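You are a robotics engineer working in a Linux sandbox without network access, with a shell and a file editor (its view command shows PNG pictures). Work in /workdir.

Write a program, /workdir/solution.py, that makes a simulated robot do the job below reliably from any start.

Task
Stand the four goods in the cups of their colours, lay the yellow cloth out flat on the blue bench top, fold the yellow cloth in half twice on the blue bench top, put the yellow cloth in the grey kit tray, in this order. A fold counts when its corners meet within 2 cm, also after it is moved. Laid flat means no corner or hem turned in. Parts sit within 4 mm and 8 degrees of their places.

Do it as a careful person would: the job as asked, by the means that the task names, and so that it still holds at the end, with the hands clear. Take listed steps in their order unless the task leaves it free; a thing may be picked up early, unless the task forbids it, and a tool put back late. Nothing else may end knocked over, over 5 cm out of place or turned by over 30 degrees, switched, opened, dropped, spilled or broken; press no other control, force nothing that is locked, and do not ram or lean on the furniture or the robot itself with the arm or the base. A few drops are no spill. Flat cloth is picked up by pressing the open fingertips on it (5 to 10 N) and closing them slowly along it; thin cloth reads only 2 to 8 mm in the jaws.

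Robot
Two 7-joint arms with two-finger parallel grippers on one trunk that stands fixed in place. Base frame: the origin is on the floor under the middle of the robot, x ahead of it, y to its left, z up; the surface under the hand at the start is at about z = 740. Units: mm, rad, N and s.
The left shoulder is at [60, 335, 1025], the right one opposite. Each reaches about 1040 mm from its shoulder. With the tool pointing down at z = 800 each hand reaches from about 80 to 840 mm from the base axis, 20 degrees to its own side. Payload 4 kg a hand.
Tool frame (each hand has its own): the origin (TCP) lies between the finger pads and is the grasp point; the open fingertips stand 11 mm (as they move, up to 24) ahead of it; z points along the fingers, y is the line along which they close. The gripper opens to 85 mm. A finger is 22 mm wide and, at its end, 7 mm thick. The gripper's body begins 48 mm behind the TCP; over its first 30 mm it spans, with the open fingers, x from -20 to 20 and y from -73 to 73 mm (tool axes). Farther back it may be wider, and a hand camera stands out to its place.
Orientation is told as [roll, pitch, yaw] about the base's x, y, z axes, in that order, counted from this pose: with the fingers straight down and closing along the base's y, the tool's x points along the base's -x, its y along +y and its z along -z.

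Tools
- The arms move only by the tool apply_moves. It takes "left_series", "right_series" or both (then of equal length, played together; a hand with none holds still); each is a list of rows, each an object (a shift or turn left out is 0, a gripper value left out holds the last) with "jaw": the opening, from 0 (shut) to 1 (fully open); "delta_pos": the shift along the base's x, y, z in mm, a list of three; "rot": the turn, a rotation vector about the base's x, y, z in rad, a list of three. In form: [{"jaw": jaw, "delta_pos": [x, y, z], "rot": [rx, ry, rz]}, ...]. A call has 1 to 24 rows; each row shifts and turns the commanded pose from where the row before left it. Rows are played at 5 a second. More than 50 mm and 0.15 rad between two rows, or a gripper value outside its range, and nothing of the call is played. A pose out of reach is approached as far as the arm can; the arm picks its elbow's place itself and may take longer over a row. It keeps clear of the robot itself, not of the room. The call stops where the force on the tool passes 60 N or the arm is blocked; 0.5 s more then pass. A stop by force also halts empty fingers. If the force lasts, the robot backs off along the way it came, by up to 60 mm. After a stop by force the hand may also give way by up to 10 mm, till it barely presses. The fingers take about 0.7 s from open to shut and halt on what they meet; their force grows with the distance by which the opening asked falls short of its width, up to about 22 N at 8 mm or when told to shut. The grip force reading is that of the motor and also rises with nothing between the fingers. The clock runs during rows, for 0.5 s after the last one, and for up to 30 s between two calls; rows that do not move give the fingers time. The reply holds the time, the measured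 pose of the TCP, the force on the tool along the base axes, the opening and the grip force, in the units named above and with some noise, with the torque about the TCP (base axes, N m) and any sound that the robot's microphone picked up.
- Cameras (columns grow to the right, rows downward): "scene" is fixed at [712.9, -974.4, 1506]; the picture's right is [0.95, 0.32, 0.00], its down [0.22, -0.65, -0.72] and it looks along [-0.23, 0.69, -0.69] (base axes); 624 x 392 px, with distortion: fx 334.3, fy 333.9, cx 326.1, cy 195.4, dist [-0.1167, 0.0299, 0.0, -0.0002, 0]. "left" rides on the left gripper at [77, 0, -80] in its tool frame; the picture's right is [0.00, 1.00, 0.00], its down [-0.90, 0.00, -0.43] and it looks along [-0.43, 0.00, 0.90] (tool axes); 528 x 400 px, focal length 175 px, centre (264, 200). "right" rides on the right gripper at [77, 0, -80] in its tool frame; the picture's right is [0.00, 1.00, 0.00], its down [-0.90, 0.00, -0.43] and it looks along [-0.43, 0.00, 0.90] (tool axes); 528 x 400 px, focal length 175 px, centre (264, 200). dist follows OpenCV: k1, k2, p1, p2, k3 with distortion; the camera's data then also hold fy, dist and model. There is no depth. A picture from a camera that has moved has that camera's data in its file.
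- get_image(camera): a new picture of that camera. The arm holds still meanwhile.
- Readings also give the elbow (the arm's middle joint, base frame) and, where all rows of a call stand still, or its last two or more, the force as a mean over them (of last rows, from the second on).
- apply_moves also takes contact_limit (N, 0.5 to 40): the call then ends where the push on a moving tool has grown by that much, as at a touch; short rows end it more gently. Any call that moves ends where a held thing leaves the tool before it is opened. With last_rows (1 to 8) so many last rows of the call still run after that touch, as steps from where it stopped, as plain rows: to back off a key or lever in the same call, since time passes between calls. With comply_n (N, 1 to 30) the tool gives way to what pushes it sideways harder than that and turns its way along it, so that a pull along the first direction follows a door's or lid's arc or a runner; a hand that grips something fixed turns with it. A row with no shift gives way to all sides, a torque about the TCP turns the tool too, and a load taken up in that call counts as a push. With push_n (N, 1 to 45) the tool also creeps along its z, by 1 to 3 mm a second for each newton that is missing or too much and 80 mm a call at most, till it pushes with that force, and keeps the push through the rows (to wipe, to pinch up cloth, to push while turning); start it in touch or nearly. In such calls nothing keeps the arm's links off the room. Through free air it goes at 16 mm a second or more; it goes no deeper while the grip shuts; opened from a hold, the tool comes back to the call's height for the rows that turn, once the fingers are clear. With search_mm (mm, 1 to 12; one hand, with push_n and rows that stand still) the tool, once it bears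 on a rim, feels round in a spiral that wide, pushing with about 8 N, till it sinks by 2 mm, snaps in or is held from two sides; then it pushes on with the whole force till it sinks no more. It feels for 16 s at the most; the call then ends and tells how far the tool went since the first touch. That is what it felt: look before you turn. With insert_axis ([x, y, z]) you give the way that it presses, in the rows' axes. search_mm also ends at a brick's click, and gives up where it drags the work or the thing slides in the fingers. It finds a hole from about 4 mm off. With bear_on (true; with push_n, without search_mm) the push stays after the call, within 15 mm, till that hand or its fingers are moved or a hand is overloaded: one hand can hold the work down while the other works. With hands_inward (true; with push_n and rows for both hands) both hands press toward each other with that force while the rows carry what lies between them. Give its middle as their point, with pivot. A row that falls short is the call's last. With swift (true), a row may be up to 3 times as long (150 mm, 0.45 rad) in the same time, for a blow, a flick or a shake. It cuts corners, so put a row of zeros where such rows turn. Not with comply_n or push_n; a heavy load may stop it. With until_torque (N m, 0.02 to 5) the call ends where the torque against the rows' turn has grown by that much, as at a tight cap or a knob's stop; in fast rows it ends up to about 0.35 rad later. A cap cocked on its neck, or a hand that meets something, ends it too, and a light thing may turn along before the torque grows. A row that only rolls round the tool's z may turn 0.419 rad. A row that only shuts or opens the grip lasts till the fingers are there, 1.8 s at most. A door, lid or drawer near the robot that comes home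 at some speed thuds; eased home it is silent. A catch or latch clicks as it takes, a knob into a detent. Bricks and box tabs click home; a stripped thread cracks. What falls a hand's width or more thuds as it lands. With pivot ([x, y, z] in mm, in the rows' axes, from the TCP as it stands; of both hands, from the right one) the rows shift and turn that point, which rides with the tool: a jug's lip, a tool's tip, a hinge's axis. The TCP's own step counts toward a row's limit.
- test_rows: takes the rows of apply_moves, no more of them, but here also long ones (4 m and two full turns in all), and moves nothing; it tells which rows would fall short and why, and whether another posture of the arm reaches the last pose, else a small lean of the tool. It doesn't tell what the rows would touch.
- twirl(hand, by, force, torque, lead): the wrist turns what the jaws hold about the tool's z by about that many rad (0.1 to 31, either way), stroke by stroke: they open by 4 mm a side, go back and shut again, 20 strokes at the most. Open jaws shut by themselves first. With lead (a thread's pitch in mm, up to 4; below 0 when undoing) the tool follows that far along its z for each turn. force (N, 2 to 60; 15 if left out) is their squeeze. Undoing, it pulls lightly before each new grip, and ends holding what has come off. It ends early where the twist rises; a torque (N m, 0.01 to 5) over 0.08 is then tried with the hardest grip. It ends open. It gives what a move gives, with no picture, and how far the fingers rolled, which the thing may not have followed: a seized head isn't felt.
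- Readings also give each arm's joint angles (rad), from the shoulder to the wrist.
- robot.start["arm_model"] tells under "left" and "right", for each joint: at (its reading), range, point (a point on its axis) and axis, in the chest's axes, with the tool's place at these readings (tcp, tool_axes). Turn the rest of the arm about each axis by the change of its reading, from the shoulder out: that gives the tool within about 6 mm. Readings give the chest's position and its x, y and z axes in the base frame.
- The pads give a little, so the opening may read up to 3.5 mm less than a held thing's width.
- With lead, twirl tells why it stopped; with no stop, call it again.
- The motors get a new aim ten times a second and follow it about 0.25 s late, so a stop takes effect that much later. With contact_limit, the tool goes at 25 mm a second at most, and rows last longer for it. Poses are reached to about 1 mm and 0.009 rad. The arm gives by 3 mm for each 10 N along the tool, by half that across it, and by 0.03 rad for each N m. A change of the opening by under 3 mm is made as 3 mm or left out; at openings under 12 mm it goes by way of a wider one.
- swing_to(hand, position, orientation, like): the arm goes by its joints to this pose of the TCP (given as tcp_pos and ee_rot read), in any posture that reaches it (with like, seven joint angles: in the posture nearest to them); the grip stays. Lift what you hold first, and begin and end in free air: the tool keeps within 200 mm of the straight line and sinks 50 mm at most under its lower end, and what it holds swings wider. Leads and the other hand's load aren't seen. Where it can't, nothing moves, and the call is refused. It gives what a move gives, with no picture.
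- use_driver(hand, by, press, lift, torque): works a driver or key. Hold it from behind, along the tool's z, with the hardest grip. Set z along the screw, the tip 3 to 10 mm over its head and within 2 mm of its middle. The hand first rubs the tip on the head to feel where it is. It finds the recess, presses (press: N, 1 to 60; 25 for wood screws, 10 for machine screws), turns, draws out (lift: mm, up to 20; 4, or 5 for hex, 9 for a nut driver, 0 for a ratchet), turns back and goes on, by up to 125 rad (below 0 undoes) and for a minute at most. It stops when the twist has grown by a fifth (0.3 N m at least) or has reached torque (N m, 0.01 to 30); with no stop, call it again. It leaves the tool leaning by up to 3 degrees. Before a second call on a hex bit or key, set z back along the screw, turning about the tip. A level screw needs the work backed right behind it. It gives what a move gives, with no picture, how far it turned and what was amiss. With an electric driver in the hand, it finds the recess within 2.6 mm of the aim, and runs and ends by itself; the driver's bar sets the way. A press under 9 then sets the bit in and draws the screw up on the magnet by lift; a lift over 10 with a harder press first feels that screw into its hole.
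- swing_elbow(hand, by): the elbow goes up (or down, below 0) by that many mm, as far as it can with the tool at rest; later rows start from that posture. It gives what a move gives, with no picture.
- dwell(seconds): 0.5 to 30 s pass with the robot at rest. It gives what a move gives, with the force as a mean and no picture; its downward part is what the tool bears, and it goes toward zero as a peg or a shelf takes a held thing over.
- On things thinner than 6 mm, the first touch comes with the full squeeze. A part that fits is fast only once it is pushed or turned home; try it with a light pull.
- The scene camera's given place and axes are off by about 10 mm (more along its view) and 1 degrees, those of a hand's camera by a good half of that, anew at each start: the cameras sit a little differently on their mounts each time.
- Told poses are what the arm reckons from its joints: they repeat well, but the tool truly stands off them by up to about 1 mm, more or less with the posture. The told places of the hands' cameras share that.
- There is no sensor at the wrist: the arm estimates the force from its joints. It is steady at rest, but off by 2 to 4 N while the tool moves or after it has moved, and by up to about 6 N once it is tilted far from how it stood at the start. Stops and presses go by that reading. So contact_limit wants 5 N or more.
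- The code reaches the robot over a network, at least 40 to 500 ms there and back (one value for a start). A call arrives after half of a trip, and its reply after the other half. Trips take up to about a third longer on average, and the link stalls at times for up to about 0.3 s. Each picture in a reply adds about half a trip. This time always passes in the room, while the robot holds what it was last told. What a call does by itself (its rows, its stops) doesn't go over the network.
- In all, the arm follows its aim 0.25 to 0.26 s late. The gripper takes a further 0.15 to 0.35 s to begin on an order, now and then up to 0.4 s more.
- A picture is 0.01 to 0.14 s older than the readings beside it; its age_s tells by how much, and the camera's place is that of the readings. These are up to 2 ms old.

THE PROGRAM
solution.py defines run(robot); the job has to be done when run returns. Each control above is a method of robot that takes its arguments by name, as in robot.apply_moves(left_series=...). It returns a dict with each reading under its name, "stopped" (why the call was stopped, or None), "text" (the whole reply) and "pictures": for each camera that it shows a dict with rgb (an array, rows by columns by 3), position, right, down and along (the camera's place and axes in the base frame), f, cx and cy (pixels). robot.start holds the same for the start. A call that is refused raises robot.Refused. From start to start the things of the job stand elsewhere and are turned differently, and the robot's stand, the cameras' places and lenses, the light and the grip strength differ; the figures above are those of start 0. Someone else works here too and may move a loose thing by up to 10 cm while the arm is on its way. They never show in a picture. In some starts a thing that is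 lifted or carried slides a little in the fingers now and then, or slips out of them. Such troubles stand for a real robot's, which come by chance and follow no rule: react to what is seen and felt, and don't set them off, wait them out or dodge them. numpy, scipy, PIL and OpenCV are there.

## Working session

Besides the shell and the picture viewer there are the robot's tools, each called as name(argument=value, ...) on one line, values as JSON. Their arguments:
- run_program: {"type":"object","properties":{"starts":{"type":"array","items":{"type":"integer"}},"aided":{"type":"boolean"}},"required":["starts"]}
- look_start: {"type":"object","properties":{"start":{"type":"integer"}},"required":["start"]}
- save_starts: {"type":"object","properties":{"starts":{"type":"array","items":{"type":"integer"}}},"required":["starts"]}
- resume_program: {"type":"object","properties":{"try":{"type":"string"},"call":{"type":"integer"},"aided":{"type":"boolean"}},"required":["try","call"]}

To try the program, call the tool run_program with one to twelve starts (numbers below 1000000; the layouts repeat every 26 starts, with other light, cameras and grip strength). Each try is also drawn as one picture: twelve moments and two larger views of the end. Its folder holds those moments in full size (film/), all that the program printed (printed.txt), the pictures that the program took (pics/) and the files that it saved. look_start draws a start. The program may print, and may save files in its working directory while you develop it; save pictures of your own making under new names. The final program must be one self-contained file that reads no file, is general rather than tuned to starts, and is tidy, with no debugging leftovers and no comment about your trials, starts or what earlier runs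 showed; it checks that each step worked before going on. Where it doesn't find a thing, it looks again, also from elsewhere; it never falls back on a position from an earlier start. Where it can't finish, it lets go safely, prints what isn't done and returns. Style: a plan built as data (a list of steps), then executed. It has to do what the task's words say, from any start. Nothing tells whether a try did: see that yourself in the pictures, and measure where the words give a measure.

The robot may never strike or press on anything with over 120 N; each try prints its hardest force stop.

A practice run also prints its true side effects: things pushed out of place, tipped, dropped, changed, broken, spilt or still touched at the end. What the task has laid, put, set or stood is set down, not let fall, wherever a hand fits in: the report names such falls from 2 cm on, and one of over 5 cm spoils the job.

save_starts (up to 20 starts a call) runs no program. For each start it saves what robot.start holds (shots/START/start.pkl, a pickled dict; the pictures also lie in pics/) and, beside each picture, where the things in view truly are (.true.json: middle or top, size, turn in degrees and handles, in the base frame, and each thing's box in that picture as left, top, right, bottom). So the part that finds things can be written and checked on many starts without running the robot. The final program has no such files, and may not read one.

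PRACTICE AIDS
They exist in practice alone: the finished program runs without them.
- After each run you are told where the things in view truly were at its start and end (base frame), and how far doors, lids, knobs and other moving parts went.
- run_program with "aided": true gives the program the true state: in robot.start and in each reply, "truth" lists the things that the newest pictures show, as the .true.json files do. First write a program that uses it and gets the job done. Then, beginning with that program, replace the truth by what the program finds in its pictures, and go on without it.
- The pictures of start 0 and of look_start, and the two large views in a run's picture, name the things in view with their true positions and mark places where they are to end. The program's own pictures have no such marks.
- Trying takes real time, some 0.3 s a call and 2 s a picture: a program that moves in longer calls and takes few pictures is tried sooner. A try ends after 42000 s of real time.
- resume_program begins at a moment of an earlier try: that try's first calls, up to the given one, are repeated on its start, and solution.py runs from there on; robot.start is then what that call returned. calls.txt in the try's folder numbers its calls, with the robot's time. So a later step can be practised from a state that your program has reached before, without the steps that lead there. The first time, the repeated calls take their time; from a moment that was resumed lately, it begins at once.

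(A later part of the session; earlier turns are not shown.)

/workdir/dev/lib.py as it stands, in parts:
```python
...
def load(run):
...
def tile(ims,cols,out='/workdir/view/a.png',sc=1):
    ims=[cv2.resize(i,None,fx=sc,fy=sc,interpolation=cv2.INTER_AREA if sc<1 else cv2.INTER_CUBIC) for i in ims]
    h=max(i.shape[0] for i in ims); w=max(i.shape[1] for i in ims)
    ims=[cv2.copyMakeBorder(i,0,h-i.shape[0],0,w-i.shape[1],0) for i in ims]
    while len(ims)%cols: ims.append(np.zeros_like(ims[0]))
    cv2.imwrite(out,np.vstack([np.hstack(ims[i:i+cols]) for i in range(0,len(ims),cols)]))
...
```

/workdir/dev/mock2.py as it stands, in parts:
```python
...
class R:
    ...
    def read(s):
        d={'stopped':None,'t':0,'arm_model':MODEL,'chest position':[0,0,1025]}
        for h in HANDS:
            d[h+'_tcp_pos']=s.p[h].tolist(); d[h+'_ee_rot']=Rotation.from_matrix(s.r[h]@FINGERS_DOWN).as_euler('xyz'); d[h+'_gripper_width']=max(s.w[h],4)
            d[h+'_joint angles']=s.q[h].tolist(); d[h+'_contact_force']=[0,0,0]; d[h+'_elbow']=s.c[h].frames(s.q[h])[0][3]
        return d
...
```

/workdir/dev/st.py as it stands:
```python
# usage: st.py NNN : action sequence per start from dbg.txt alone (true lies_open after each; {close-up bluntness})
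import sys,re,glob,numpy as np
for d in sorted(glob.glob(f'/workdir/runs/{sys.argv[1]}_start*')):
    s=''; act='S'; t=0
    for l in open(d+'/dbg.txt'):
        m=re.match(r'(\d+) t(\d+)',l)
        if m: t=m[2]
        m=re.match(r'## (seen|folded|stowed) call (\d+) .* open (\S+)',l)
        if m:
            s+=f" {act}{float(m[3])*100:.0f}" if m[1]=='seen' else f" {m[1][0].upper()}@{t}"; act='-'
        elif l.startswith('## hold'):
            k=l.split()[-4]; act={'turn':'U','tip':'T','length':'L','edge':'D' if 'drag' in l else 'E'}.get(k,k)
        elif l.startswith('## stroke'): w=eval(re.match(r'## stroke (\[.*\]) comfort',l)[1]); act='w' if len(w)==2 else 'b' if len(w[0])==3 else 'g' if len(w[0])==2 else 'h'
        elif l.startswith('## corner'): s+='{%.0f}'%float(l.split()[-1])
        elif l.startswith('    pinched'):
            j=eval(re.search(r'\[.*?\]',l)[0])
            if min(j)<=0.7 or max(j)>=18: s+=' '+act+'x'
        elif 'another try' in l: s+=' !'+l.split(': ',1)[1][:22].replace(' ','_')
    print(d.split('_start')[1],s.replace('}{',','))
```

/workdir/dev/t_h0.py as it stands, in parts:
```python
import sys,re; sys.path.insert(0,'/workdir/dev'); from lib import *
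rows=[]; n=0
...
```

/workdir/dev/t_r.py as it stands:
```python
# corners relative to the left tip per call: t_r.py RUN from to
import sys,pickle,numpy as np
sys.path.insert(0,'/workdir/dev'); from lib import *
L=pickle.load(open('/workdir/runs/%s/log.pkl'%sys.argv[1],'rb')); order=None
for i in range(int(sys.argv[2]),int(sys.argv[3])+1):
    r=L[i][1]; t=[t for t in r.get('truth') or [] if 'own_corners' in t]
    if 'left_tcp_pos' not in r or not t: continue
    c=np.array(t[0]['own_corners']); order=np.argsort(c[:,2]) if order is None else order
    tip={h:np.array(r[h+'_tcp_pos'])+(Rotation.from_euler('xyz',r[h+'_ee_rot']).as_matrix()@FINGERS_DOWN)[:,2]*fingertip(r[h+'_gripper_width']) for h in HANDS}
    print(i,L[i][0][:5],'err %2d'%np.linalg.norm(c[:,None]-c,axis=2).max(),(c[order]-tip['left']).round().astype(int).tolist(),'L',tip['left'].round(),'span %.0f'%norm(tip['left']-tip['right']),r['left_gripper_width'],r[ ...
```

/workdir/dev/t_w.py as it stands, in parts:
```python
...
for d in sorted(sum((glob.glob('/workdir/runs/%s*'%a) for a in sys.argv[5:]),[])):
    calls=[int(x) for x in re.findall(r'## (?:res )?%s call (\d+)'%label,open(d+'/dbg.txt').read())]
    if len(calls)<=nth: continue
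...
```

run_program(starts=[170,171,172,173,174,175,176,177,178,179,180,181], aided=true)

```text
start 170: the program ran to its end; ended at 1002 s after 520 calls; force stops 0; side effects: none; picture: runs/104_start170/film.png
truly, at the start (base frame, mm): teal spray bottle middle [811.0, -53.0, 794.0], turned 133.0 degrees; orange keyboard brush middle [524.0, -102.0, 779.0], turned 43.0 degrees; red air blower middle [426.0, 30.0, 796.0], turned -60.0 degrees; purple swab tube middle [660.0, -46.0, 786.0], turned 167.0 degrees; yellow cloth middle [527.0, 192.0, 759.0], its own corners [[497.0, 177.0, 741.0], [581.0, 122.0, 741.0], [487.0, 145.0, 772.0], [559.0, 321.0, 744.0]], 22% lying open; blue bench top top [655.0, -5.0, 740.0], turned -90.0 degrees; grey kit tray top [529.0, -295.0, 744.0], turned -90.0 degrees; grey kit tray middle [565.0, -295.0, 755.0], turned -90.0 degrees
truly, at the end (base frame, mm): teal spray bottle middle [672.0, -216.0, 798.0], turned -15.0 degrees; orange keyboard brush middle [671.0, -266.0, 783.0], turned 23.0 degrees; red air blower middle [672.0, -318.0, 800.0], turned -92.0 degrees; purple swab tube middle [672.0, -376.0, 790.0], turned 138.0 degrees; yellow cloth middle [526.0, -295.0, 749.0], its own corners [[450.0, -219.0, 750.0], [457.0, -220.0, 749.0], [437.0, -236.0, 745.0], [469.0, -223.0, 759.0]], 26% lying open; blue bench top top [655.0, -5.0, 740.0], turned -90.0 degrees; grey kit tray top [529.0, -295.0, 744.0], turned -90.0 degrees; grey kit tray middle [565.0, -295.0, 755.0], turned -90.0 degrees; red scrap tray middle [635.0, -770.0, 754.0], turned -90.0 degrees

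start 171: the program ran to its end; ended at 1200 s after 522 calls; force stops 0; side effects: ck cloth is still touched; picture: runs/104_start171/film.png
truly, at the start (base frame, mm): teal spray bottle middle [746.0, -191.0, 794.0], turned 146.0 degrees; orange keyboard brush middle [544.0, -49.0, 779.0], turned 50.0 degrees; red air blower middle [670.0, -112.0, 796.0], turned 5.0 degrees; purple swab tube middle [431.0, -112.0, 786.0], turned -174.0 degrees; yellow cloth middle [556.0, 253.0, 764.0], its own corners [[506.0, 234.0, 742.0], [565.0, 178.0, 741.0], [491.0, 220.0, 760.0], [631.0, 356.0, 741.0]], 20% lying open; blue bench top top [605.0, -5.0, 740.0], turned -90.0 degrees; grey kit tray top [479.0, -295.0, 744.0], turned -90.0 degrees; grey kit tray middle [515.0, -295.0, 755.0], turned -90.0 degrees
truly, at the end (base frame, mm): teal spray bottle middle [622.0, -218.0, 798.0], turned -15.0 degrees; orange keyboard brush middle [622.0, -267.0, 783.0], turned 26.0 degrees; red air blower middle [622.0, -321.0, 800.0], turned -2.0 degrees; purple swab tube middle [622.0, -376.0, 790.0], turned 150.0 degrees; yellow cloth middle [491.0, 36.0, 744.0], its own corners [[648.0, 186.0, 750.0], [619.0, -113.0, 749.0], [341.0, -103.0, 742.0], [347.0, 183.0, 742.0]], 90% lying open; blue bench top top [605.0, -5.0, 740.0], turned -90.0 degrees; grey kit tray top [479.0, -295.0, 744.0], turned -90.0 degrees; grey kit tray middle [515.0, -295.0, 755.0], turned -90.0 degrees
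CRASH

start 172: the program ran to its end; ended at 577 s after 313 calls; force stops 0; side effects: none; picture: runs/104_start172/film.png
truly, at the start (base frame, mm): teal spray bottle middle [603.0, -130.0, 794.0], turned 12.0 degrees; orange keyboard brush middle [453.0, -68.0, 779.0], turned 108.0 degrees; red air blower middle [515.0, -25.0, 796.0], turned 63.0 degrees; purple swab tube middle [290.0, -95.0, 786.0], turned -126.0 degrees; yellow cloth middle [408.0, 183.0, 764.0], its own corners [[361.0, 175.0, 741.0], [419.0, 99.0, 741.0], [348.0, 143.0, 758.0], [491.0, 298.0, 742.0]], 21% lying open; blue bench top top [505.0, -5.0, 740.0], turned -90.0 degrees; grey kit tray top [379.0, -295.0, 744.0], turned -90.0 degrees; grey kit tray middle [415.0, -295.0, 755.0], turned -90.0 degrees
truly, at the end (base frame, mm): teal spray bottle middle [521.0, -217.0, 798.0], turned 6.0 degrees; orange keyboard brush middle [522.0, -267.0, 783.0], turned 60.0 degrees; red air blower middle [521.0, -320.0, 800.0], turned 42.0 degrees; purple swab tube middle [522.0, -377.0, 790.0], turned -177.0 degrees; yellow cloth middle [378.0, -293.0, 749.0], its own corners [[311.0, -212.0, 745.0], [311.0, -212.0, 747.0], [311.0, -210.0, 748.0], [295.0, -228.0, 745.0]], 25% lying open; grey kit tray top [379.0, -295.0, 744.0], turned -90.0 degrees; grey kit tray middle [415.0, -295.0, 755.0], turned -90.0 degrees; red scrap tray middle [485.0, -770.0, 754.0], turned -90.0 degrees

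start 173: the program ran to its end; ended at 587 s after 340 calls; force stops 0; side effects: none; picture: runs/104_start173/film.png
truly, at the start (base frame, mm): teal spray bottle middle [418.0, -161.0, 794.0], turned -56.0 degrees; orange keyboard brush middle [799.0, -159.0, 779.0], turned -144.0 degrees; red air blower middle [596.0, -70.0, 796.0], turned -103.0 degrees; purple swab tube middle [596.0, -175.0, 786.0], turned -103.0 degrees; yellow cloth middle [515.0, 73.0, 765.0], its own corners [[482.0, 45.0, 741.0], [582.0, 7.0, 741.0], [504.0, -13.0, 742.0], [533.0, 178.0, 742.0]], 18% lying open; blue bench top top [605.0, -55.0, 740.0], turned -90.0 degrees; grey kit tray top [479.0, -345.0, 744.0], turned -90.0 degrees; grey kit tray middle [515.0, -345.0, 755.0], turned -90.0 degrees
truly, at the end (base frame, mm): teal spray bottle middle [621.0, -266.0, 798.0], turned -75.0 degrees; orange keyboard brush middle [621.0, -316.0, 783.0], turned 134.0 degrees; red air blower middle [621.0, -370.0, 800.0], turned 67.0 degrees; purple swab tube middle [622.0, -426.0, 790.0], turned -129.0 degrees; yellow cloth middle [478.0, -342.0, 749.0], its own corners [[410.0, -260.0, 746.0], [408.0, -264.0, 745.0], [418.0, -259.0, 750.0], [404.0, -266.0, 747.0]], 25% lying open; blue bench top top [605.0, -55.0, 740.0], turned -90.0 degrees; grey kit tray top [479.0, -345.0, 744.0], turned -90.0 degrees; grey kit tray middle [515.0, -345.0, 755.0], turned -90.0 degrees; red scrap tray middle [585.0, -820.0, 754.0], turned -90.0 degrees

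start 174: the program ran to its end; ended at 670 s after 355 calls; force stops 0; side effects: none; picture: runs/104_start174/film.png
truly, at the start (base frame, mm): teal spray bottle middle [466.0, 0.0, 794.0], turned 38.0 degrees; orange keyboard brush middle [671.0, -139.0, 779.0], turned 75.0 degrees; red air blower middle [301.0, -126.0, 796.0], turned 85.0 degrees; purple swab tube middle [510.0, -88.0, 786.0], turned -134.0 degrees; yellow cloth middle [399.0, 237.0, 761.0], its own corners [[363.0, 213.0, 741.0], [437.0, 145.0, 741.0], [374.0, 153.0, 741.0], [444.0, 344.0, 743.0]], 22% lying open; blue bench top top [505.0, -5.0, 740.0], turned -90.0 degrees; grey kit tray top [379.0, -295.0, 744.0], turned -90.0 degrees; grey kit tray middle [415.0, -295.0, 755.0], turned -90.0 degrees
truly, at the end (base frame, mm): teal spray bottle middle [521.0, -216.0, 798.0], turned 13.0 degrees; orange keyboard brush middle [522.0, -267.0, 783.0], turned 65.0 degrees; red air blower middle [520.0, -320.0, 800.0], turned 58.0 degrees; purple swab tube middle [521.0, -377.0, 790.0], turned 168.0 degrees; yellow cloth middle [373.0, -292.0, 749.0], its own corners [[313.0, -206.0, 751.0], [306.0, -215.0, 746.0], [305.0, -213.0, 748.0], [304.0, -210.0, 750.0]], 25% lying open; blue bench top top [505.0, -5.0, 740.0], turned -90.0 degrees; grey kit tray top [379.0, -295.0, 744.0], turned -90.0 degrees; grey kit tray middle [415.0, -295.0, 755.0], turned -90.0 degrees; red scrap tray middle [485.0, -770.0, 754.0], turned -90.0 degrees

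start 175: the program ran to its end; ended at 1202 s after 591 calls; force stops 0; side effects: none; picture: runs/104_start175/film.png
truly, at the start (base frame, mm): teal spray bottle middle [709.0, -114.0, 794.0], turned 84.0 degrees; orange keyboard brush middle [563.0, -12.0, 779.0], turned -163.0 degrees; red air blower middle [535.0, -173.0, 796.0], turned -98.0 degrees; purple swab tube middle [653.0, -39.0, 786.0], turned 87.0 degrees; yellow cloth middle [686.0, 120.0, 763.0], its own corners [[638.0, 102.0, 741.0], [715.0, 33.0, 741.0], [650.0, 37.0, 754.0], [720.0, 251.0, 741.0]], 22% lying open; blue bench top top [705.0, -55.0, 740.0], turned -90.0 degrees; grey kit tray top [579.0, -345.0, 744.0], turned -90.0 degrees; grey kit tray middle [615.0, -345.0, 755.0], turned -90.0 degrees
truly, at the end (base frame, mm): teal spray bottle middle [722.0, -266.0, 798.0], turned 71.0 degrees; orange keyboard brush middle [722.0, -317.0, 783.0], turned 167.0 degrees; red air blower middle [721.0, -371.0, 800.0], turned 80.0 degrees; purple swab tube middle [721.0, -427.0, 790.0], turned 52.0 degrees; yellow cloth middle [522.0, -8.0, 746.0], its own corners [[488.0, -215.0, 742.0], [607.0, -50.0, 766.0], [482.0, 189.0, 763.0], [671.0, 35.0, 742.0]], 53% lying open; blue bench top top [705.0, -55.0, 740.0], turned -90.0 degrees; grey kit tray top [579.0, -345.0, 744.0], turned -90.0 degrees; grey kit tray middle [615.0, -345.0, 755.0], turned -90.0 degrees
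CRASH

start 176: the program ran to its end; ended at 1206 s after 544 calls; force stops 0; side effects: ck cloth is still touched; picture: runs/104_start176/film.png
truly, at the start (base frame, mm): teal spray bottle middle [552.0, -98.0, 794.0], turned 58.0 degrees; orange keyboard brush middle [649.0, -198.0, 779.0], turned 40.0 degrees; red air blower middle [716.0, -110.0, 796.0], turned -22.0 degrees; purple swab tube middle [446.0, -132.0, 786.0], turned 47.0 degrees; yellow cloth middle [496.0, 139.0, 764.0], its own corners [[451.0, 137.0, 741.0], [500.0, 55.0, 741.0], [439.0, 90.0, 762.0], [564.0, 252.0, 742.0]], 21% lying open; blue bench top top [605.0, -55.0, 740.0], turned -90.0 degrees; grey kit tray top [479.0, -345.0, 744.0], turned -90.0 degrees; grey kit tray middle [515.0, -345.0, 755.0], turned -90.0 degrees
truly, at the end (base frame, mm): teal spray bottle middle [621.0, -265.0, 798.0], turned 39.0 degrees; orange keyboard brush middle [622.0, -318.0, 783.0], turned 29.0 degrees; red air blower middle [621.0, -370.0, 800.0], turned 178.0 degrees; purple swab tube middle [621.0, -426.0, 790.0], turned 10.0 degrees; yellow cloth middle [601.0, 50.0, 743.0], its own corners [[736.0, -105.0, 741.0], [727.0, 192.0, 748.0], [455.0, 203.0, 741.0], [452.0, -101.0, 747.0]], 90% lying open; blue bench top top [605.0, -55.0, 740.0], turned -90.0 degrees; grey kit tray top [479.0, -345.0, 744.0], turned -90.0 degrees; grey kit tray middle [515.0, -345.0, 755.0], turned -90.0 degrees
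CRASH

start 177: the program ran to its end; ended at 604 s after 332 calls; force stops 0; side effects: none; picture: runs/104_start177/film.png
truly, at the start (base frame, mm): teal spray bottle middle [700.0, -122.0, 794.0], turned 147.0 degrees; orange keyboard brush middle [503.0, 16.0, 779.0], turned -103.0 degrees; red air blower middle [689.0, 27.0, 796.0], turned -130.0 degrees; purple swab tube middle [636.0, -126.0, 786.0], turned -168.0 degrees; yellow cloth middle [602.0, 119.0, 762.0], its own corners [[570.0, 89.0, 741.0], [669.0, 56.0, 741.0], [557.0, 54.0, 767.0], [622.0, 254.0, 741.0]], 20% lying open; blue bench top top [705.0, -5.0, 740.0], turned -90.0 degrees; grey kit tray top [579.0, -295.0, 744.0], turned -90.0 degrees; grey kit tray middle [615.0, -295.0, 755.0], turned -90.0 degrees
truly, at the end (base frame, mm): teal spray bottle middle [721.0, -216.0, 798.0], turned 138.0 degrees; orange keyboard brush middle [721.0, -266.0, 783.0], turned -136.0 degrees; red air blower middle [722.0, -318.0, 800.0], turned 167.0 degrees; purple swab tube middle [722.0, -377.0, 790.0], turned 135.0 degrees; yellow cloth middle [584.0, -292.0, 748.0], its own corners [[514.0, -213.0, 748.0], [515.0, -214.0, 745.0], [520.0, -210.0, 756.0], [514.0, -213.0, 755.0]], 25% lying open; blue bench top top [705.0, -5.0, 740.0], turned -90.0 degrees; grey kit tray top [579.0, -295.0, 744.0], turned -90.0 degrees; grey kit tray middle [615.0, -295.0, 755.0], turned -90.0 degrees; red scrap tray middle [685.0, -770.0, 754.0], turned -90.0 degrees

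start 178: the program ran to its end; ended at 318 s after 224 calls; force stops 0; side effects: none; picture: runs/104_start178/film.png
truly, at the start (base frame, mm): teal spray bottle middle [812.0, -75.0, 794.0], turned -102.0 degrees; orange keyboard brush middle [613.0, 81.0, 779.0], turned 65.0 degrees; red air blower middle [604.0, -71.0, 796.0], turned 44.0 degrees; purple swab tube middle [517.0, 5.0, 786.0], turned -179.0 degrees; yellow cloth middle [572.0, 257.0, 760.0], its own corners [[529.0, 252.0, 741.0], [616.0, 208.0, 741.0], [641.0, 169.0, 781.0], [604.0, 389.0, 743.0]], 26% lying open; blue bench top top [655.0, 45.0, 740.0], turned -90.0 degrees; grey kit tray top [529.0, -245.0, 744.0], turned -90.0 degrees; grey kit tray middle [565.0, -245.0, 755.0], turned -90.0 degrees
truly, at the end (base frame, mm): teal spray bottle middle [670.0, -166.0, 798.0], turned -81.0 degrees; orange keyboard brush middle [672.0, -216.0, 783.0], turned 37.0 degrees; red air blower middle [672.0, -269.0, 800.0], turned -103.0 degrees; purple swab tube middle [671.0, -326.0, 790.0], turned 132.0 degrees; yellow cloth middle [583.0, 101.0, 759.0], its own corners [[613.0, 132.0, 741.0], [617.0, 57.0, 741.0], [550.0, 15.0, 741.0], [674.0, 61.0, 742.0]], 22% lying open; blue bench top top [655.0, 45.0, 740.0], turned -90.0 degrees; grey kit tray top [529.0, -245.0, 744.0], turned -90.0 degrees; grey kit tray middle [565.0, -245.0, 755.0], turned -90.0 degrees; red scrap tray middle [635.0, -720.0, 754.0], turned -90.0 degrees

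start 179: the program ran to its end; ended at 719 s after 387 calls; force stops 0; side effects: none; picture: runs/104_start179/film.png
truly, at the start (base frame, mm): teal spray bottle middle [598.0, -187.0, 794.0], turned 101.0 degrees; orange keyboard brush middle [448.0, 2.0, 779.0], turned -44.0 degrees; red air blower middle [463.0, -69.0, 796.0], turned 69.0 degrees; purple swab tube middle [518.0, 19.0, 786.0], turned -38.0 degrees; yellow cloth middle [469.0, 121.0, 763.0], its own corners [[434.0, 86.0, 741.0], [513.0, 37.0, 741.0], [440.0, 61.0, 777.0], [493.0, 231.0, 741.0]], 21% lying open; blue bench top top [505.0, -5.0, 740.0], turned -90.0 degrees; grey kit tray top [379.0, -295.0, 744.0], turned -90.0 degrees; grey kit tray middle [415.0, -295.0, 755.0], turned -90.0 degrees
truly, at the end (base frame, mm): teal spray bottle middle [522.0, -215.0, 798.0], turned 100.0 degrees; orange keyboard brush middle [522.0, -267.0, 783.0], turned 3.0 degrees; red air blower middle [521.0, -320.0, 800.0], turned 49.0 degrees; purple swab tube middle [521.0, -377.0, 790.0], turned -80.0 degrees; yellow cloth middle [376.0, -297.0, 749.0], its own corners [[288.0, -232.0, 747.0], [302.0, -227.0, 751.0], [305.0, -222.0, 745.0], [307.0, -221.0, 747.0]], 26% lying open; blue bench top top [505.0, -5.0, 740.0], turned -90.0 degrees; grey kit tray top [379.0, -295.0, 744.0], turned -90.0 degrees; grey kit tray middle [415.0, -295.0, 755.0], turned -90.0 degrees; red scrap tray middle [485.0, -770.0, 754.0], turned -90.0 degrees

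start 180: the program ran to its end; ended at 942 s after 476 calls; force stops 0; side effects: none; picture: runs/104_start180/film.png
truly, at the start (base frame, mm): teal spray bottle middle [471.0, -70.0, 794.0], turned -177.0 degrees; orange keyboard brush middle [714.0, -108.0, 779.0], turned 0.0 degrees; red air blower middle [630.0, -66.0, 796.0], turned 92.0 degrees; purple swab tube middle [348.0, -77.0, 786.0], turned -4.0 degrees; yellow cloth middle [514.0, 134.0, 763.0], its own corners [[487.0, 98.0, 741.0], [572.0, 66.0, 741.0], [498.0, 63.0, 767.0], [513.0, 243.0, 744.0]], 20% lying open; blue bench top top [505.0, -5.0, 740.0], turned -90.0 degrees; grey kit tray top [379.0, -295.0, 744.0], turned -90.0 degrees; grey kit tray middle [415.0, -295.0, 755.0], turned -90.0 degrees
truly, at the end (base frame, mm): teal spray bottle middle [521.0, -216.0, 798.0], turned 163.0 degrees; orange keyboard brush middle [522.0, -266.0, 783.0], turned -91.0 degrees; red air blower middle [521.0, -320.0, 800.0], turned 80.0 degrees; purple swab tube middle [521.0, -377.0, 790.0], turned -50.0 degrees; yellow cloth middle [379.0, -290.0, 749.0], its own corners [[314.0, -206.0, 759.0], [323.0, -223.0, 748.0], [308.0, -217.0, 747.0], [305.0, -223.0, 745.0]], 26% lying open; grey kit tray top [379.0, -295.0, 744.0], turned -90.0 degrees; grey kit tray middle [415.0, -295.0, 755.0], turned -90.0 degrees; red scrap tray middle [485.0, -770.0, 754.0], turned -90.0 degrees

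start 181: the program ran to its end; ended at 594 s after 316 calls; force stops 0; side effects: none; picture: runs/104_start181/film.png
truly, at the start (base frame, mm): teal spray bottle middle [426.0, -55.0, 794.0], turned -140.0 degrees; orange keyboard brush middle [329.0, -99.0, 779.0], turned 132.0 degrees; red air blower middle [557.0, -50.0, 796.0], turned -161.0 degrees; purple swab tube middle [594.0, -117.0, 786.0], turned -71.0 degrees; yellow cloth middle [474.0, 126.0, 760.0], its own corners [[427.0, 109.0, 741.0], [503.0, 40.0, 741.0], [518.0, 88.0, 787.0], [533.0, 276.0, 743.0]], 26% lying open; blue bench top top [505.0, -5.0, 740.0], turned -90.0 degrees; grey kit tray top [379.0, -295.0, 744.0], turned -90.0 degrees; grey kit tray middle [415.0, -295.0, 755.0], turned -90.0 degrees
truly, at the end (base frame, mm): teal spray bottle middle [521.0, -217.0, 798.0], turned -163.0 degrees; orange keyboard brush middle [522.0, -266.0, 783.0], turned 99.0 degrees; red air blower middle [521.0, -320.0, 800.0], turned 172.0 degrees; purple swab tube middle [521.0, -376.0, 790.0], turned -133.0 degrees; yellow cloth middle [373.0, -292.0, 749.0], its own corners [[304.0, -214.0, 748.0], [302.0, -211.0, 749.0], [310.0, -205.0, 752.0], [302.0, -219.0, 747.0]], 25% lying open; blue bench top top [505.0, -5.0, 740.0], turned -90.0 degrees; grey kit tray top [379.0, -295.0, 744.0], turned -90.0 degrees; grey kit tray middle [415.0, -295.0, 755.0], turned -90.0 degrees; red scrap tray middle [485.0, -770.0, 754.0], turned -90.0 degrees
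```

```bash
cd /workdir; for d in runs/104_*; do echo -n "$(basename $d): "; grep -E "^## (folded|stowed|Could|Done: lay|goods failed|variant)" $d/dbg.txt | sed -E 's/\[\[.*\]\] \[.*\] open/open/; s/## //; s/ call [0-9]+//' | cut -c1-50 | tr '\n' '|'; echo; done; python dev/t_c.py 104 2>&1 | grep -E "start|folded|pinched|stowed" | cut -c1-100; python dev/st.py 104 2>&1 | cut -c1-420
```

```text
104_start170: Done: lay the cloth out flat.|folded open 0.50 top 752.00 err 315/315|folded open 0.26 top 759.00 err 15/12|variant 0.12 47.00|stowed open 0.26 top 773.00 err 37/35|
104_start171: Done: lay the cloth out flat.|folded open 0.50 top 760.00 err 317/317|folded open 0.28 top 759.00 err 25/25|Could not fold the cloth in half again: the folds |
104_start172: Done: lay the cloth out flat.|folded open 0.50 top 751.00 err 320/320|folded open 0.26 top 759.00 err 10/9|variant 0.12 41.00|stowed open 0.25 top 767.00 err 24/24|
104_start173: Done: lay the cloth out flat.|folded open 0.50 top 754.00 err 317/317|folded open 0.26 top 759.00 err 12/7|variant 0.12 41.00|stowed open 0.25 top 766.00 err 16/16|
104_start174: Done: lay the cloth out flat.|folded open 0.51 top 764.00 err 316/316|folded open 0.26 top 763.00 err 17/14|variant 0.12 47.00|stowed open 0.25 top 769.00 err 12/11|
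104_start175: Done: lay the cloth out flat.|folded open 0.50 top 753.00 err 318/318|folded open 0.26 top 760.00 err 20/9|variant 0.12 41.00|stowed open 0.26 top 768.00 err 31/30|Could not put the cloth in the tray: the folds are|
104_start176: Done: lay the cloth out flat.|folded open 0.50 top 757.00 err 316/316|folded open 0.27 top 761.00 err 18/17|variant 0.12 47.00|stowed open 0.27 top 768.00 err 45/45|Could not put the cloth in the tray: the folds are|
104_start177: Done: lay the cloth out flat.|folded open 0.51 top 751.00 err 317/317|folded open 0.26 top 759.00 err 14/10|variant 0.12 41.00|stowed open 0.25 top 764.00 err 13/7|
104_start178: Could not lay the cloth out flat: left hand out of|Could not lay the cloth out flat: left hand out of|
104_start179: Done: lay the cloth out flat.|folded open 0.50 top 751.00 err 316/316|folded open 0.24 top 770.00 err 16/15|variant 0.12 41.00|stowed open 0.26 top 767.00 err 22/22|
104_start180: Done: lay the cloth out flat.|folded open 0.51 top 762.00 err 314/314|folded open 0.27 top 757.00 err 21/19|variant 0.12 47.00|stowed open 0.26 top 768.00 err 24/19|
104_start181: Done: lay the cloth out flat.|folded open 0.51 top 749.00 err 318/318|folded open 0.26 top 759.00 err 12/12|variant 0.12 47.00|stowed open 0.25 top 769.00 err 17/16|
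104_start170
  folded  445  15     1  -3   1   -5   3   7    0  -6  16    3   6   7
  pinched 490  17     2  -4   1   -2   3   6   -7  -2  16    6   3   8
  stowed  506  37    16 -11   5   -4   4   9  -16   1  19    3   6  10
104_start171
  folded  427  24     1 -13   1   -1  -9   2    2  10   2   -2  12   1
104_start172
  folded  247   9    -1  -1   1    0   1   3    4  -2   5   -4   2   9
  pinched 284   6    -1  -1   1    0   0   3    2   1   6    0   1   4
  stowed  302  24    11 -13   5   -4   4   5   -4   6   8   -4   4   7
104_start173
  folded  261  11    -1   0   1    1  -5   1    2   2   1   -1   2  10
  pinched 307  13    -1  -1   1    0  -6   1    6   0   2   -4   6   5
  stowed  324  15     0   2   6    2  -2   5    6  -4   7   -8   4  10
104_start174
  folded  276  17     2  -4   1    1   0   4    3  -2  12   -6   7  11
  pinched 321  14     3  -6   1    1  -2   4    1   2  12   -4   5   7
  stowed  341  12     1  -4   6    2  -2   8   -5   6  11    3   1  10
104_start175
  folded  457  20    -1  -1   1   -4   1   2    5  -1  20    0   1   2
  pinched 508  15     0  -3   1   -1  -1   2   -2   5  14    3   0   1
  stowed  524  30     8  -7   5    6  -4   5  -14  12  12    1   0   6
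104_start176
  folded  279  18    -5  -6   1   -5  -3   3    9   4   8    0   5   9
  pinched 326  18    -3  -8   1   -4  -5   2    8   6   7   -1   7   4
  stowed  342  45    10 -26   5  -14  -1   5   -3  17   7    7   9   5
104_start177
  folded  257  14    -5  -1   1   -3  -1   3    5  -1  11    3   2   8
  pinched 307  12    -2  -3   1   -1  -1   3   -2   4  11    5   0  10
  stowed  318  12     1  -2   5    2  -1   8   -4   3  16    2  -1  15
104_start179
  folded  314  15     0   0   1    0   4   3    4  -9  10   -4   4   6
  pinched 354  13     0  -1   1    1   2   2    2  -5  13   -3   4   5
  stowed  373  21    -5   3   5   -7   4   7   -1  -2  11   13  -6   7
104_start180
  folded  406  21     0  -1   1   -1   2   3   -8  -5   6    9   4  15
  pinched 445  21     1  -4   1    1   1   2   -7  -6   5    5   8  16
  stowed  462  23     7  -6   5    5   0   7  -11  -5   8   -1  11  19
104_start181
  folded  244  12    -3  -2   4   -5   0   5    7   1   5    2   2   5
  pinched 287   8    -1  -3   4   -4  -1   4    1   3   8    4   1   5
  stowed  302  16     2  -7   7    0  -2   8   -5   8  12    3   1   9
170  S22 T39 L57 E80 E74 w81 D93 w97{5} g97{6,3} b99 h98{0} U76 E95 w98 b98{15} b98{16} g98{19} h100{9} h100{12,2,4,0} U80 E96 w99{5,4,3,5} g99{5} F@761 F@861 S@977
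171  S20 T28 L23 E23 T34 L45 E73 E83 w90 w90 w94 w94{4} g95 g95 b95 h97{8} h95{3,2} U75 E91 w98{-1,8} g98{4,3,0} F@800 F@924 -28 -28 T26 T30 L32 E54 L37 E62 E65 E89
172  S21 T51 L52 E65 E96 w99{-0,2,1,3} F@333 F@449 S@550
173  S18 T42 L43 E95 w99{4,1,0,3} F@327 F@435 S@552
174  S22 T35 L60 E79 w86 w86 D92 w97{2,-1,3} b97{-1} F@402 F@518 S@638
175  S22 T46 L56 E77 L51 E68 T48 L47 E70 E77 w79 E69 E92 w98 b98 h98{0,3,2} U75 E96 w96{1} b97 b97 h99{11} h99{6,2,5} F@794 F@901 S@1018 -26 -26 T19 T13 T33 T43 L53
176  S21 T38 Lx L38 L49 E80 w83 D92 w98 w99{3,3,1,3} F@415 F@523 S@643 -27 -27 T26 T28 L25 E23 L23 E25 T39 T45 L32 T39 T47 L40 E71 w78 E93 w97{4,2,2,12} h98{11}
177  S20 T39 L62 E82 L57 E87 w98 b99{2,1,-0,1} F@381 F@471 S@582
178  S26 !left_hand_out_of_reach T18 !left_hand_out_of_reach
179  !stopped_in_row_7_(righ S21 T46 L46 T31 L26 E59 E76 w79 E93 w98{2,4,4,-5} F@456 F@575 S@684
180  S20 T31 L33 E40 L37 E48 T45 L63 E80 w87 w89 w97 w99{2,2} b99 h98{3} U76 E96 w99{2,2,5} b100{10} g100{10} h99 b100{6} F@693 F@808 S@913
181  S26 T39 L48 E72 w77 E95 w100{-1,2,1,1} F@341 F@452 S@562
```

```bash
cd /workdir && for s in 170 172 176 175 179 180 181 173 174 177; do d=runs/104_start$s; n=$(grep "## res pinched" $d/dbg.txt | sed -n 2p | awk '{print $5}'); m=$(grep "## res down" $d/dbg.txt | sed -n 2p | awk '{print $5}'); echo "$s $(grep variant $d/dbg.txt | head -1)"; python dev/t_r.py 104_start$s $((n-1)) $((m-1)) | grep -v swing | sed -n '1,2p;$p' | cut -c1-150; done
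```

```text
170 ## variant 0.12 47.00
489 apply err 17 [[-106, 13, -2], [-101, 20, 3], [-109, 21, 5], [-97, 14, 13]] L [543.  39. 743.] span 118 8.8 6.5 [ 5. -2. 14.] [ 5.  1. 14.]
492 apply err 58 [[15, -13, -139], [6, 11, -112], [-3, 14, -118], [-17, 11, -97]] L [454. -80. 900.] span 121 8.5 5.1 [0. 0. 1.] [-1.  1.  1.]
496 apply err 36 [[-130, -3, -11], [-110, 14, -7], [-118, 15, -5], [-98, 10, 2]] L [ 561. -235.  756.] span 119 8.5 5.1 [ 0. -1.  2.] [-1. -1.  6.]
172 ## variant 0.12 41.00
283 apply err  6 [[-107, 17, -3], [-108, 18, -1], [-108, 19, 0], [-110, 19, 2]] L [423.  39. 744.] span 118 8.8 8.4 [ 4. -1. 13.] [ 4. -0. 15.]
286 apply err 37 [[8, -3, -133], [5, 14, -116], [-7, 16, -115], [-9, 21, -109]] L [324. -80. 902.] span 120 6.0 7.1 [ 0. -2. -1.] [1. 2. 1.]
294 apply err 24 [[-123, 12, -11], [-106, 27, -11], [-106, 28, -9], [-106, 30, -8]] L [ 417. -238.  756.] span 117 6.0 7.1 [ 2. -1.  1.] [ 0. -0.  2.]
176 ## variant 0.12 47.00
325 apply err 18 [[-98, 10, -2], [-97, 13, -1], [-98, 25, 1], [-107, 25, 4]] L [495.  41. 743.] span 120 8.8 7.5 [ 5.  1. 14.] [ 5.  2. 13.]
328 apply err 57 [[11, -20, -131], [5, 10, -107], [-5, 21, -122], [-9, 30, -110]] L [ 405. -100.  902.] span 122 4.5 6.8 [ 2. -2.  1.] [ 1.  4. -0.]
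332 apply err 44 [[-120, -6, -12], [-95, 19, -12], [-116, 29, -12], [-106, 36, -10]] L [ 510. -286.  757.] span 120 4.5 6.8 [-0. -2.  3.] [0. 4. 1.]
175 ## variant 0.12 41.00
507 apply err 15 [[-115, 23, -3], [-113, 20, -3], [-111, 22, -2], [-110, 28, 10]] L [603.  37. 744.] span 118 6.2 6.2 [ 4. -0. 12.] [ 3. -2. 14.]
510 apply err 57 [[-14, 2, -129], [6, -19, -140], [3, -8, -132], [-19, 22, -109]] L [ 512. -103.  900.] span 120 4.7 6.2 [ 0. -0. -0.] [ 0. -1.  0.]
514 apply err 31 [[-125, 15, -12], [-132, 7, -13], [-130, 10, -13], [-110, 28, -6]] L [ 619. -287.  758.] span 119 5.1 6.2 [-1.  0.  2.] [-1.  0. -0.]
179 ## variant 0.12 41.00
353 apply err 13 [[-106, 16, -3], [-106, 19, -2], [-102, 20, 1], [-108, 12, 9]] L [420.  39. 744.] span 117 8.0 6.8 [ 3.  1. 12.] [ 4.  2. 12.]
356 apply err 21 [[3, 10, -120], [-5, 13, -114], [-12, 6, -130], [-17, 14, -113]] L [324. -80. 903.] span 121 7.2 6.8 [0. 0. 0.] [-1.  3.  0.]
365 apply err 22 [[-108, 21, -10], [-106, 22, -8], [-126, 12, -8], [-112, 16, -5]] L [ 416. -237.  755.] span 117 7.2 6.8 [0. 2. 1.] [-1.  0.  1.]
180 ## variant 0.12 47.00
444 apply err 21 [[-98, 14, -2], [-97, 19, -1], [-90, 11, 2], [-100, 26, 13]] L [420.  42. 743.] span 120 8.5 6.5 [ 0.  2. 13.] [ 0.  3. 14.]
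447 apply err 32 [[5, 6, -120], [-4, 11, -115], [-2, 2, -97], [-13, 24, -100]] L [310. -99. 910.] span 122 8.2 6.1 [ 1. -0. -1.] [ 2.  2. -1.]
454 apply err 23 [[-108, 14, -11], [-105, 19, -9], [-90, 13, -8], [-97, 30, 3]] L [ 412. -235.  756.] span 120 8.2 6.1 [-2.  0.  1.] [ 1.  1. -0.]
181 ## variant 0.12 47.00
286 apply err  8 [[-105, 20, 1], [-108, 18, 1], [-113, 23, 2], [-110, 25, 5]] L [421.  39. 743.] span 118 7.6 7.1 [ 2.  1. 15.] [ 6.  1. 15.]
289 apply err 34 [[-8, 15, -116], [-2, 9, -122], [-11, 16, -118], [-20, 29, -100]] L [319. -80. 902.] span 121 5.6 6.9 [-0.  0.  1.] [1. 0. 0.]
294 apply err 18 [[-112, 23, -9], [-115, 17, -9], [-114, 25, -7], [-105, 32, -5]] L [ 412. -238.  756.] span 117 5.6 6.9 [-3.  1.  0.] [0. 0. 3.]
173 ## variant 0.12 41.00
306 apply err 13 [[-107, 23, -2], [-109, 18, -2], [-114, 25, -1], [-103, 29, 2]] L [503.  40. 743.] span 120 10.8 7.6 [ 5.  0. 16.] [-2. -2. 17.]
309 apply err 24 [[-8, 26, -115], [-6, 19, -122], [-13, 20, -118], [-18, 26, -102]] L [436. -61. 887.] span 122 9.5 3.6 [ 0. -0. -0.] [-2.  2.  1.]
314 apply err 13 [[-111, 26, -10], [-113, 22, -11], [-116, 20, -9], [-104, 26, -6]] L [ 518. -286.  756.] span 120 9.5 3.6 [-0. -2.  1.] [-2.  1.  1.]
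174 ## variant 0.12 47.00
320 apply err 14 [[-103, 16, -3], [-101, 20, 0], [-95, 26, 3], [-100, 24, 8]] L [417.  39. 744.] span 118 8.7 7.6 [ 5. -0. 12.] [ 3.  0. 13.]
323 apply err 27 [[4, 14, -116], [0, 17, -113], [-2, 19, -111], [-15, 25, -99]] L [318. -79. 903.] span 122 8.7 6.8 [ 1.  2. -1.] [ 2. -2. -4.]
331 apply err  9 [[-105, 21, -10], [-105, 23, -8], [-107, 25, -6], [-100, 28, -5]] L [ 410. -236.  756.] span 119 8.7 6.8 [-2.  2.  1.] [-1. -2.  1.]
177 ## variant 0.12 41.00
306 apply err 12 [[-108, 16, -2], [-109, 18, 0], [-115, 20, 7], [-107, 23, 8]] L [601.  39. 743.] span 119 9.2 4.0 [ 2.  1. 16.] [-0. -2. 17.]
309 apply err 34 [[28, 15, -115], [12, 18, -115], [0, 18, -117], [-3, 25, -103]] L [ 408. -234.  913.] span 121 8.0 4.0 [-0.  1.  0.] [ 1.  0. -0.]
310 apply err 12 [[-102, 26, -12], [-103, 27, -9], [-103, 28, -2], [-98, 30, -1]] L [ 618. -237.  757.] span 118 8.0 4.0 [-0. -0.  3.] [0. 2. 0.]
```

```bash
cd /workdir && cat > dev/t_s.py <<'EOF'
# stow experiment: grips zoomed at pinched/down + last views: t_s.py RUN
import sys,re; sys.path.insert(0,'/workdir/dev'); from lib import *
ims=[]
for run in sys.argv[1:]:
    L,c,V=load(run); V={v.i:v for v in V}; txt=open('/workdir/runs/%s/dbg.txt'%run).read()
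    last=lambda k:[int(x) for x in re.findall(r'## (?:res )?%s call (\d+)'%k,txt)][-1]
    z=lambda i,a,b,h,w:cv2.resize(np.clip(bgr(V[i])[a:a+h,b:b+w].astype(float)*1.3,0,255).astype(np.uint8),(308,220),interpolation=cv2.INTER_CUBIC)
    p,d=last('pinched'),last('down')
    row=[z(p,180,200,80,112),z(p+1,180,214,80,112),z(d,160,130,150,210),z(d+1,160,200,150,210),z(last('up'),120,130,150,210)]
    cv2.putText(row[0],run[-3:],(4,14),0,0.5,(255,255,255),1); ims+=row
tile(ims,5,sc=1)
EOF
python dev/t_s.py 104_start170 104_start172 104_start176 104_start175 104_start179 104_start177
```

```text
(no output)
```

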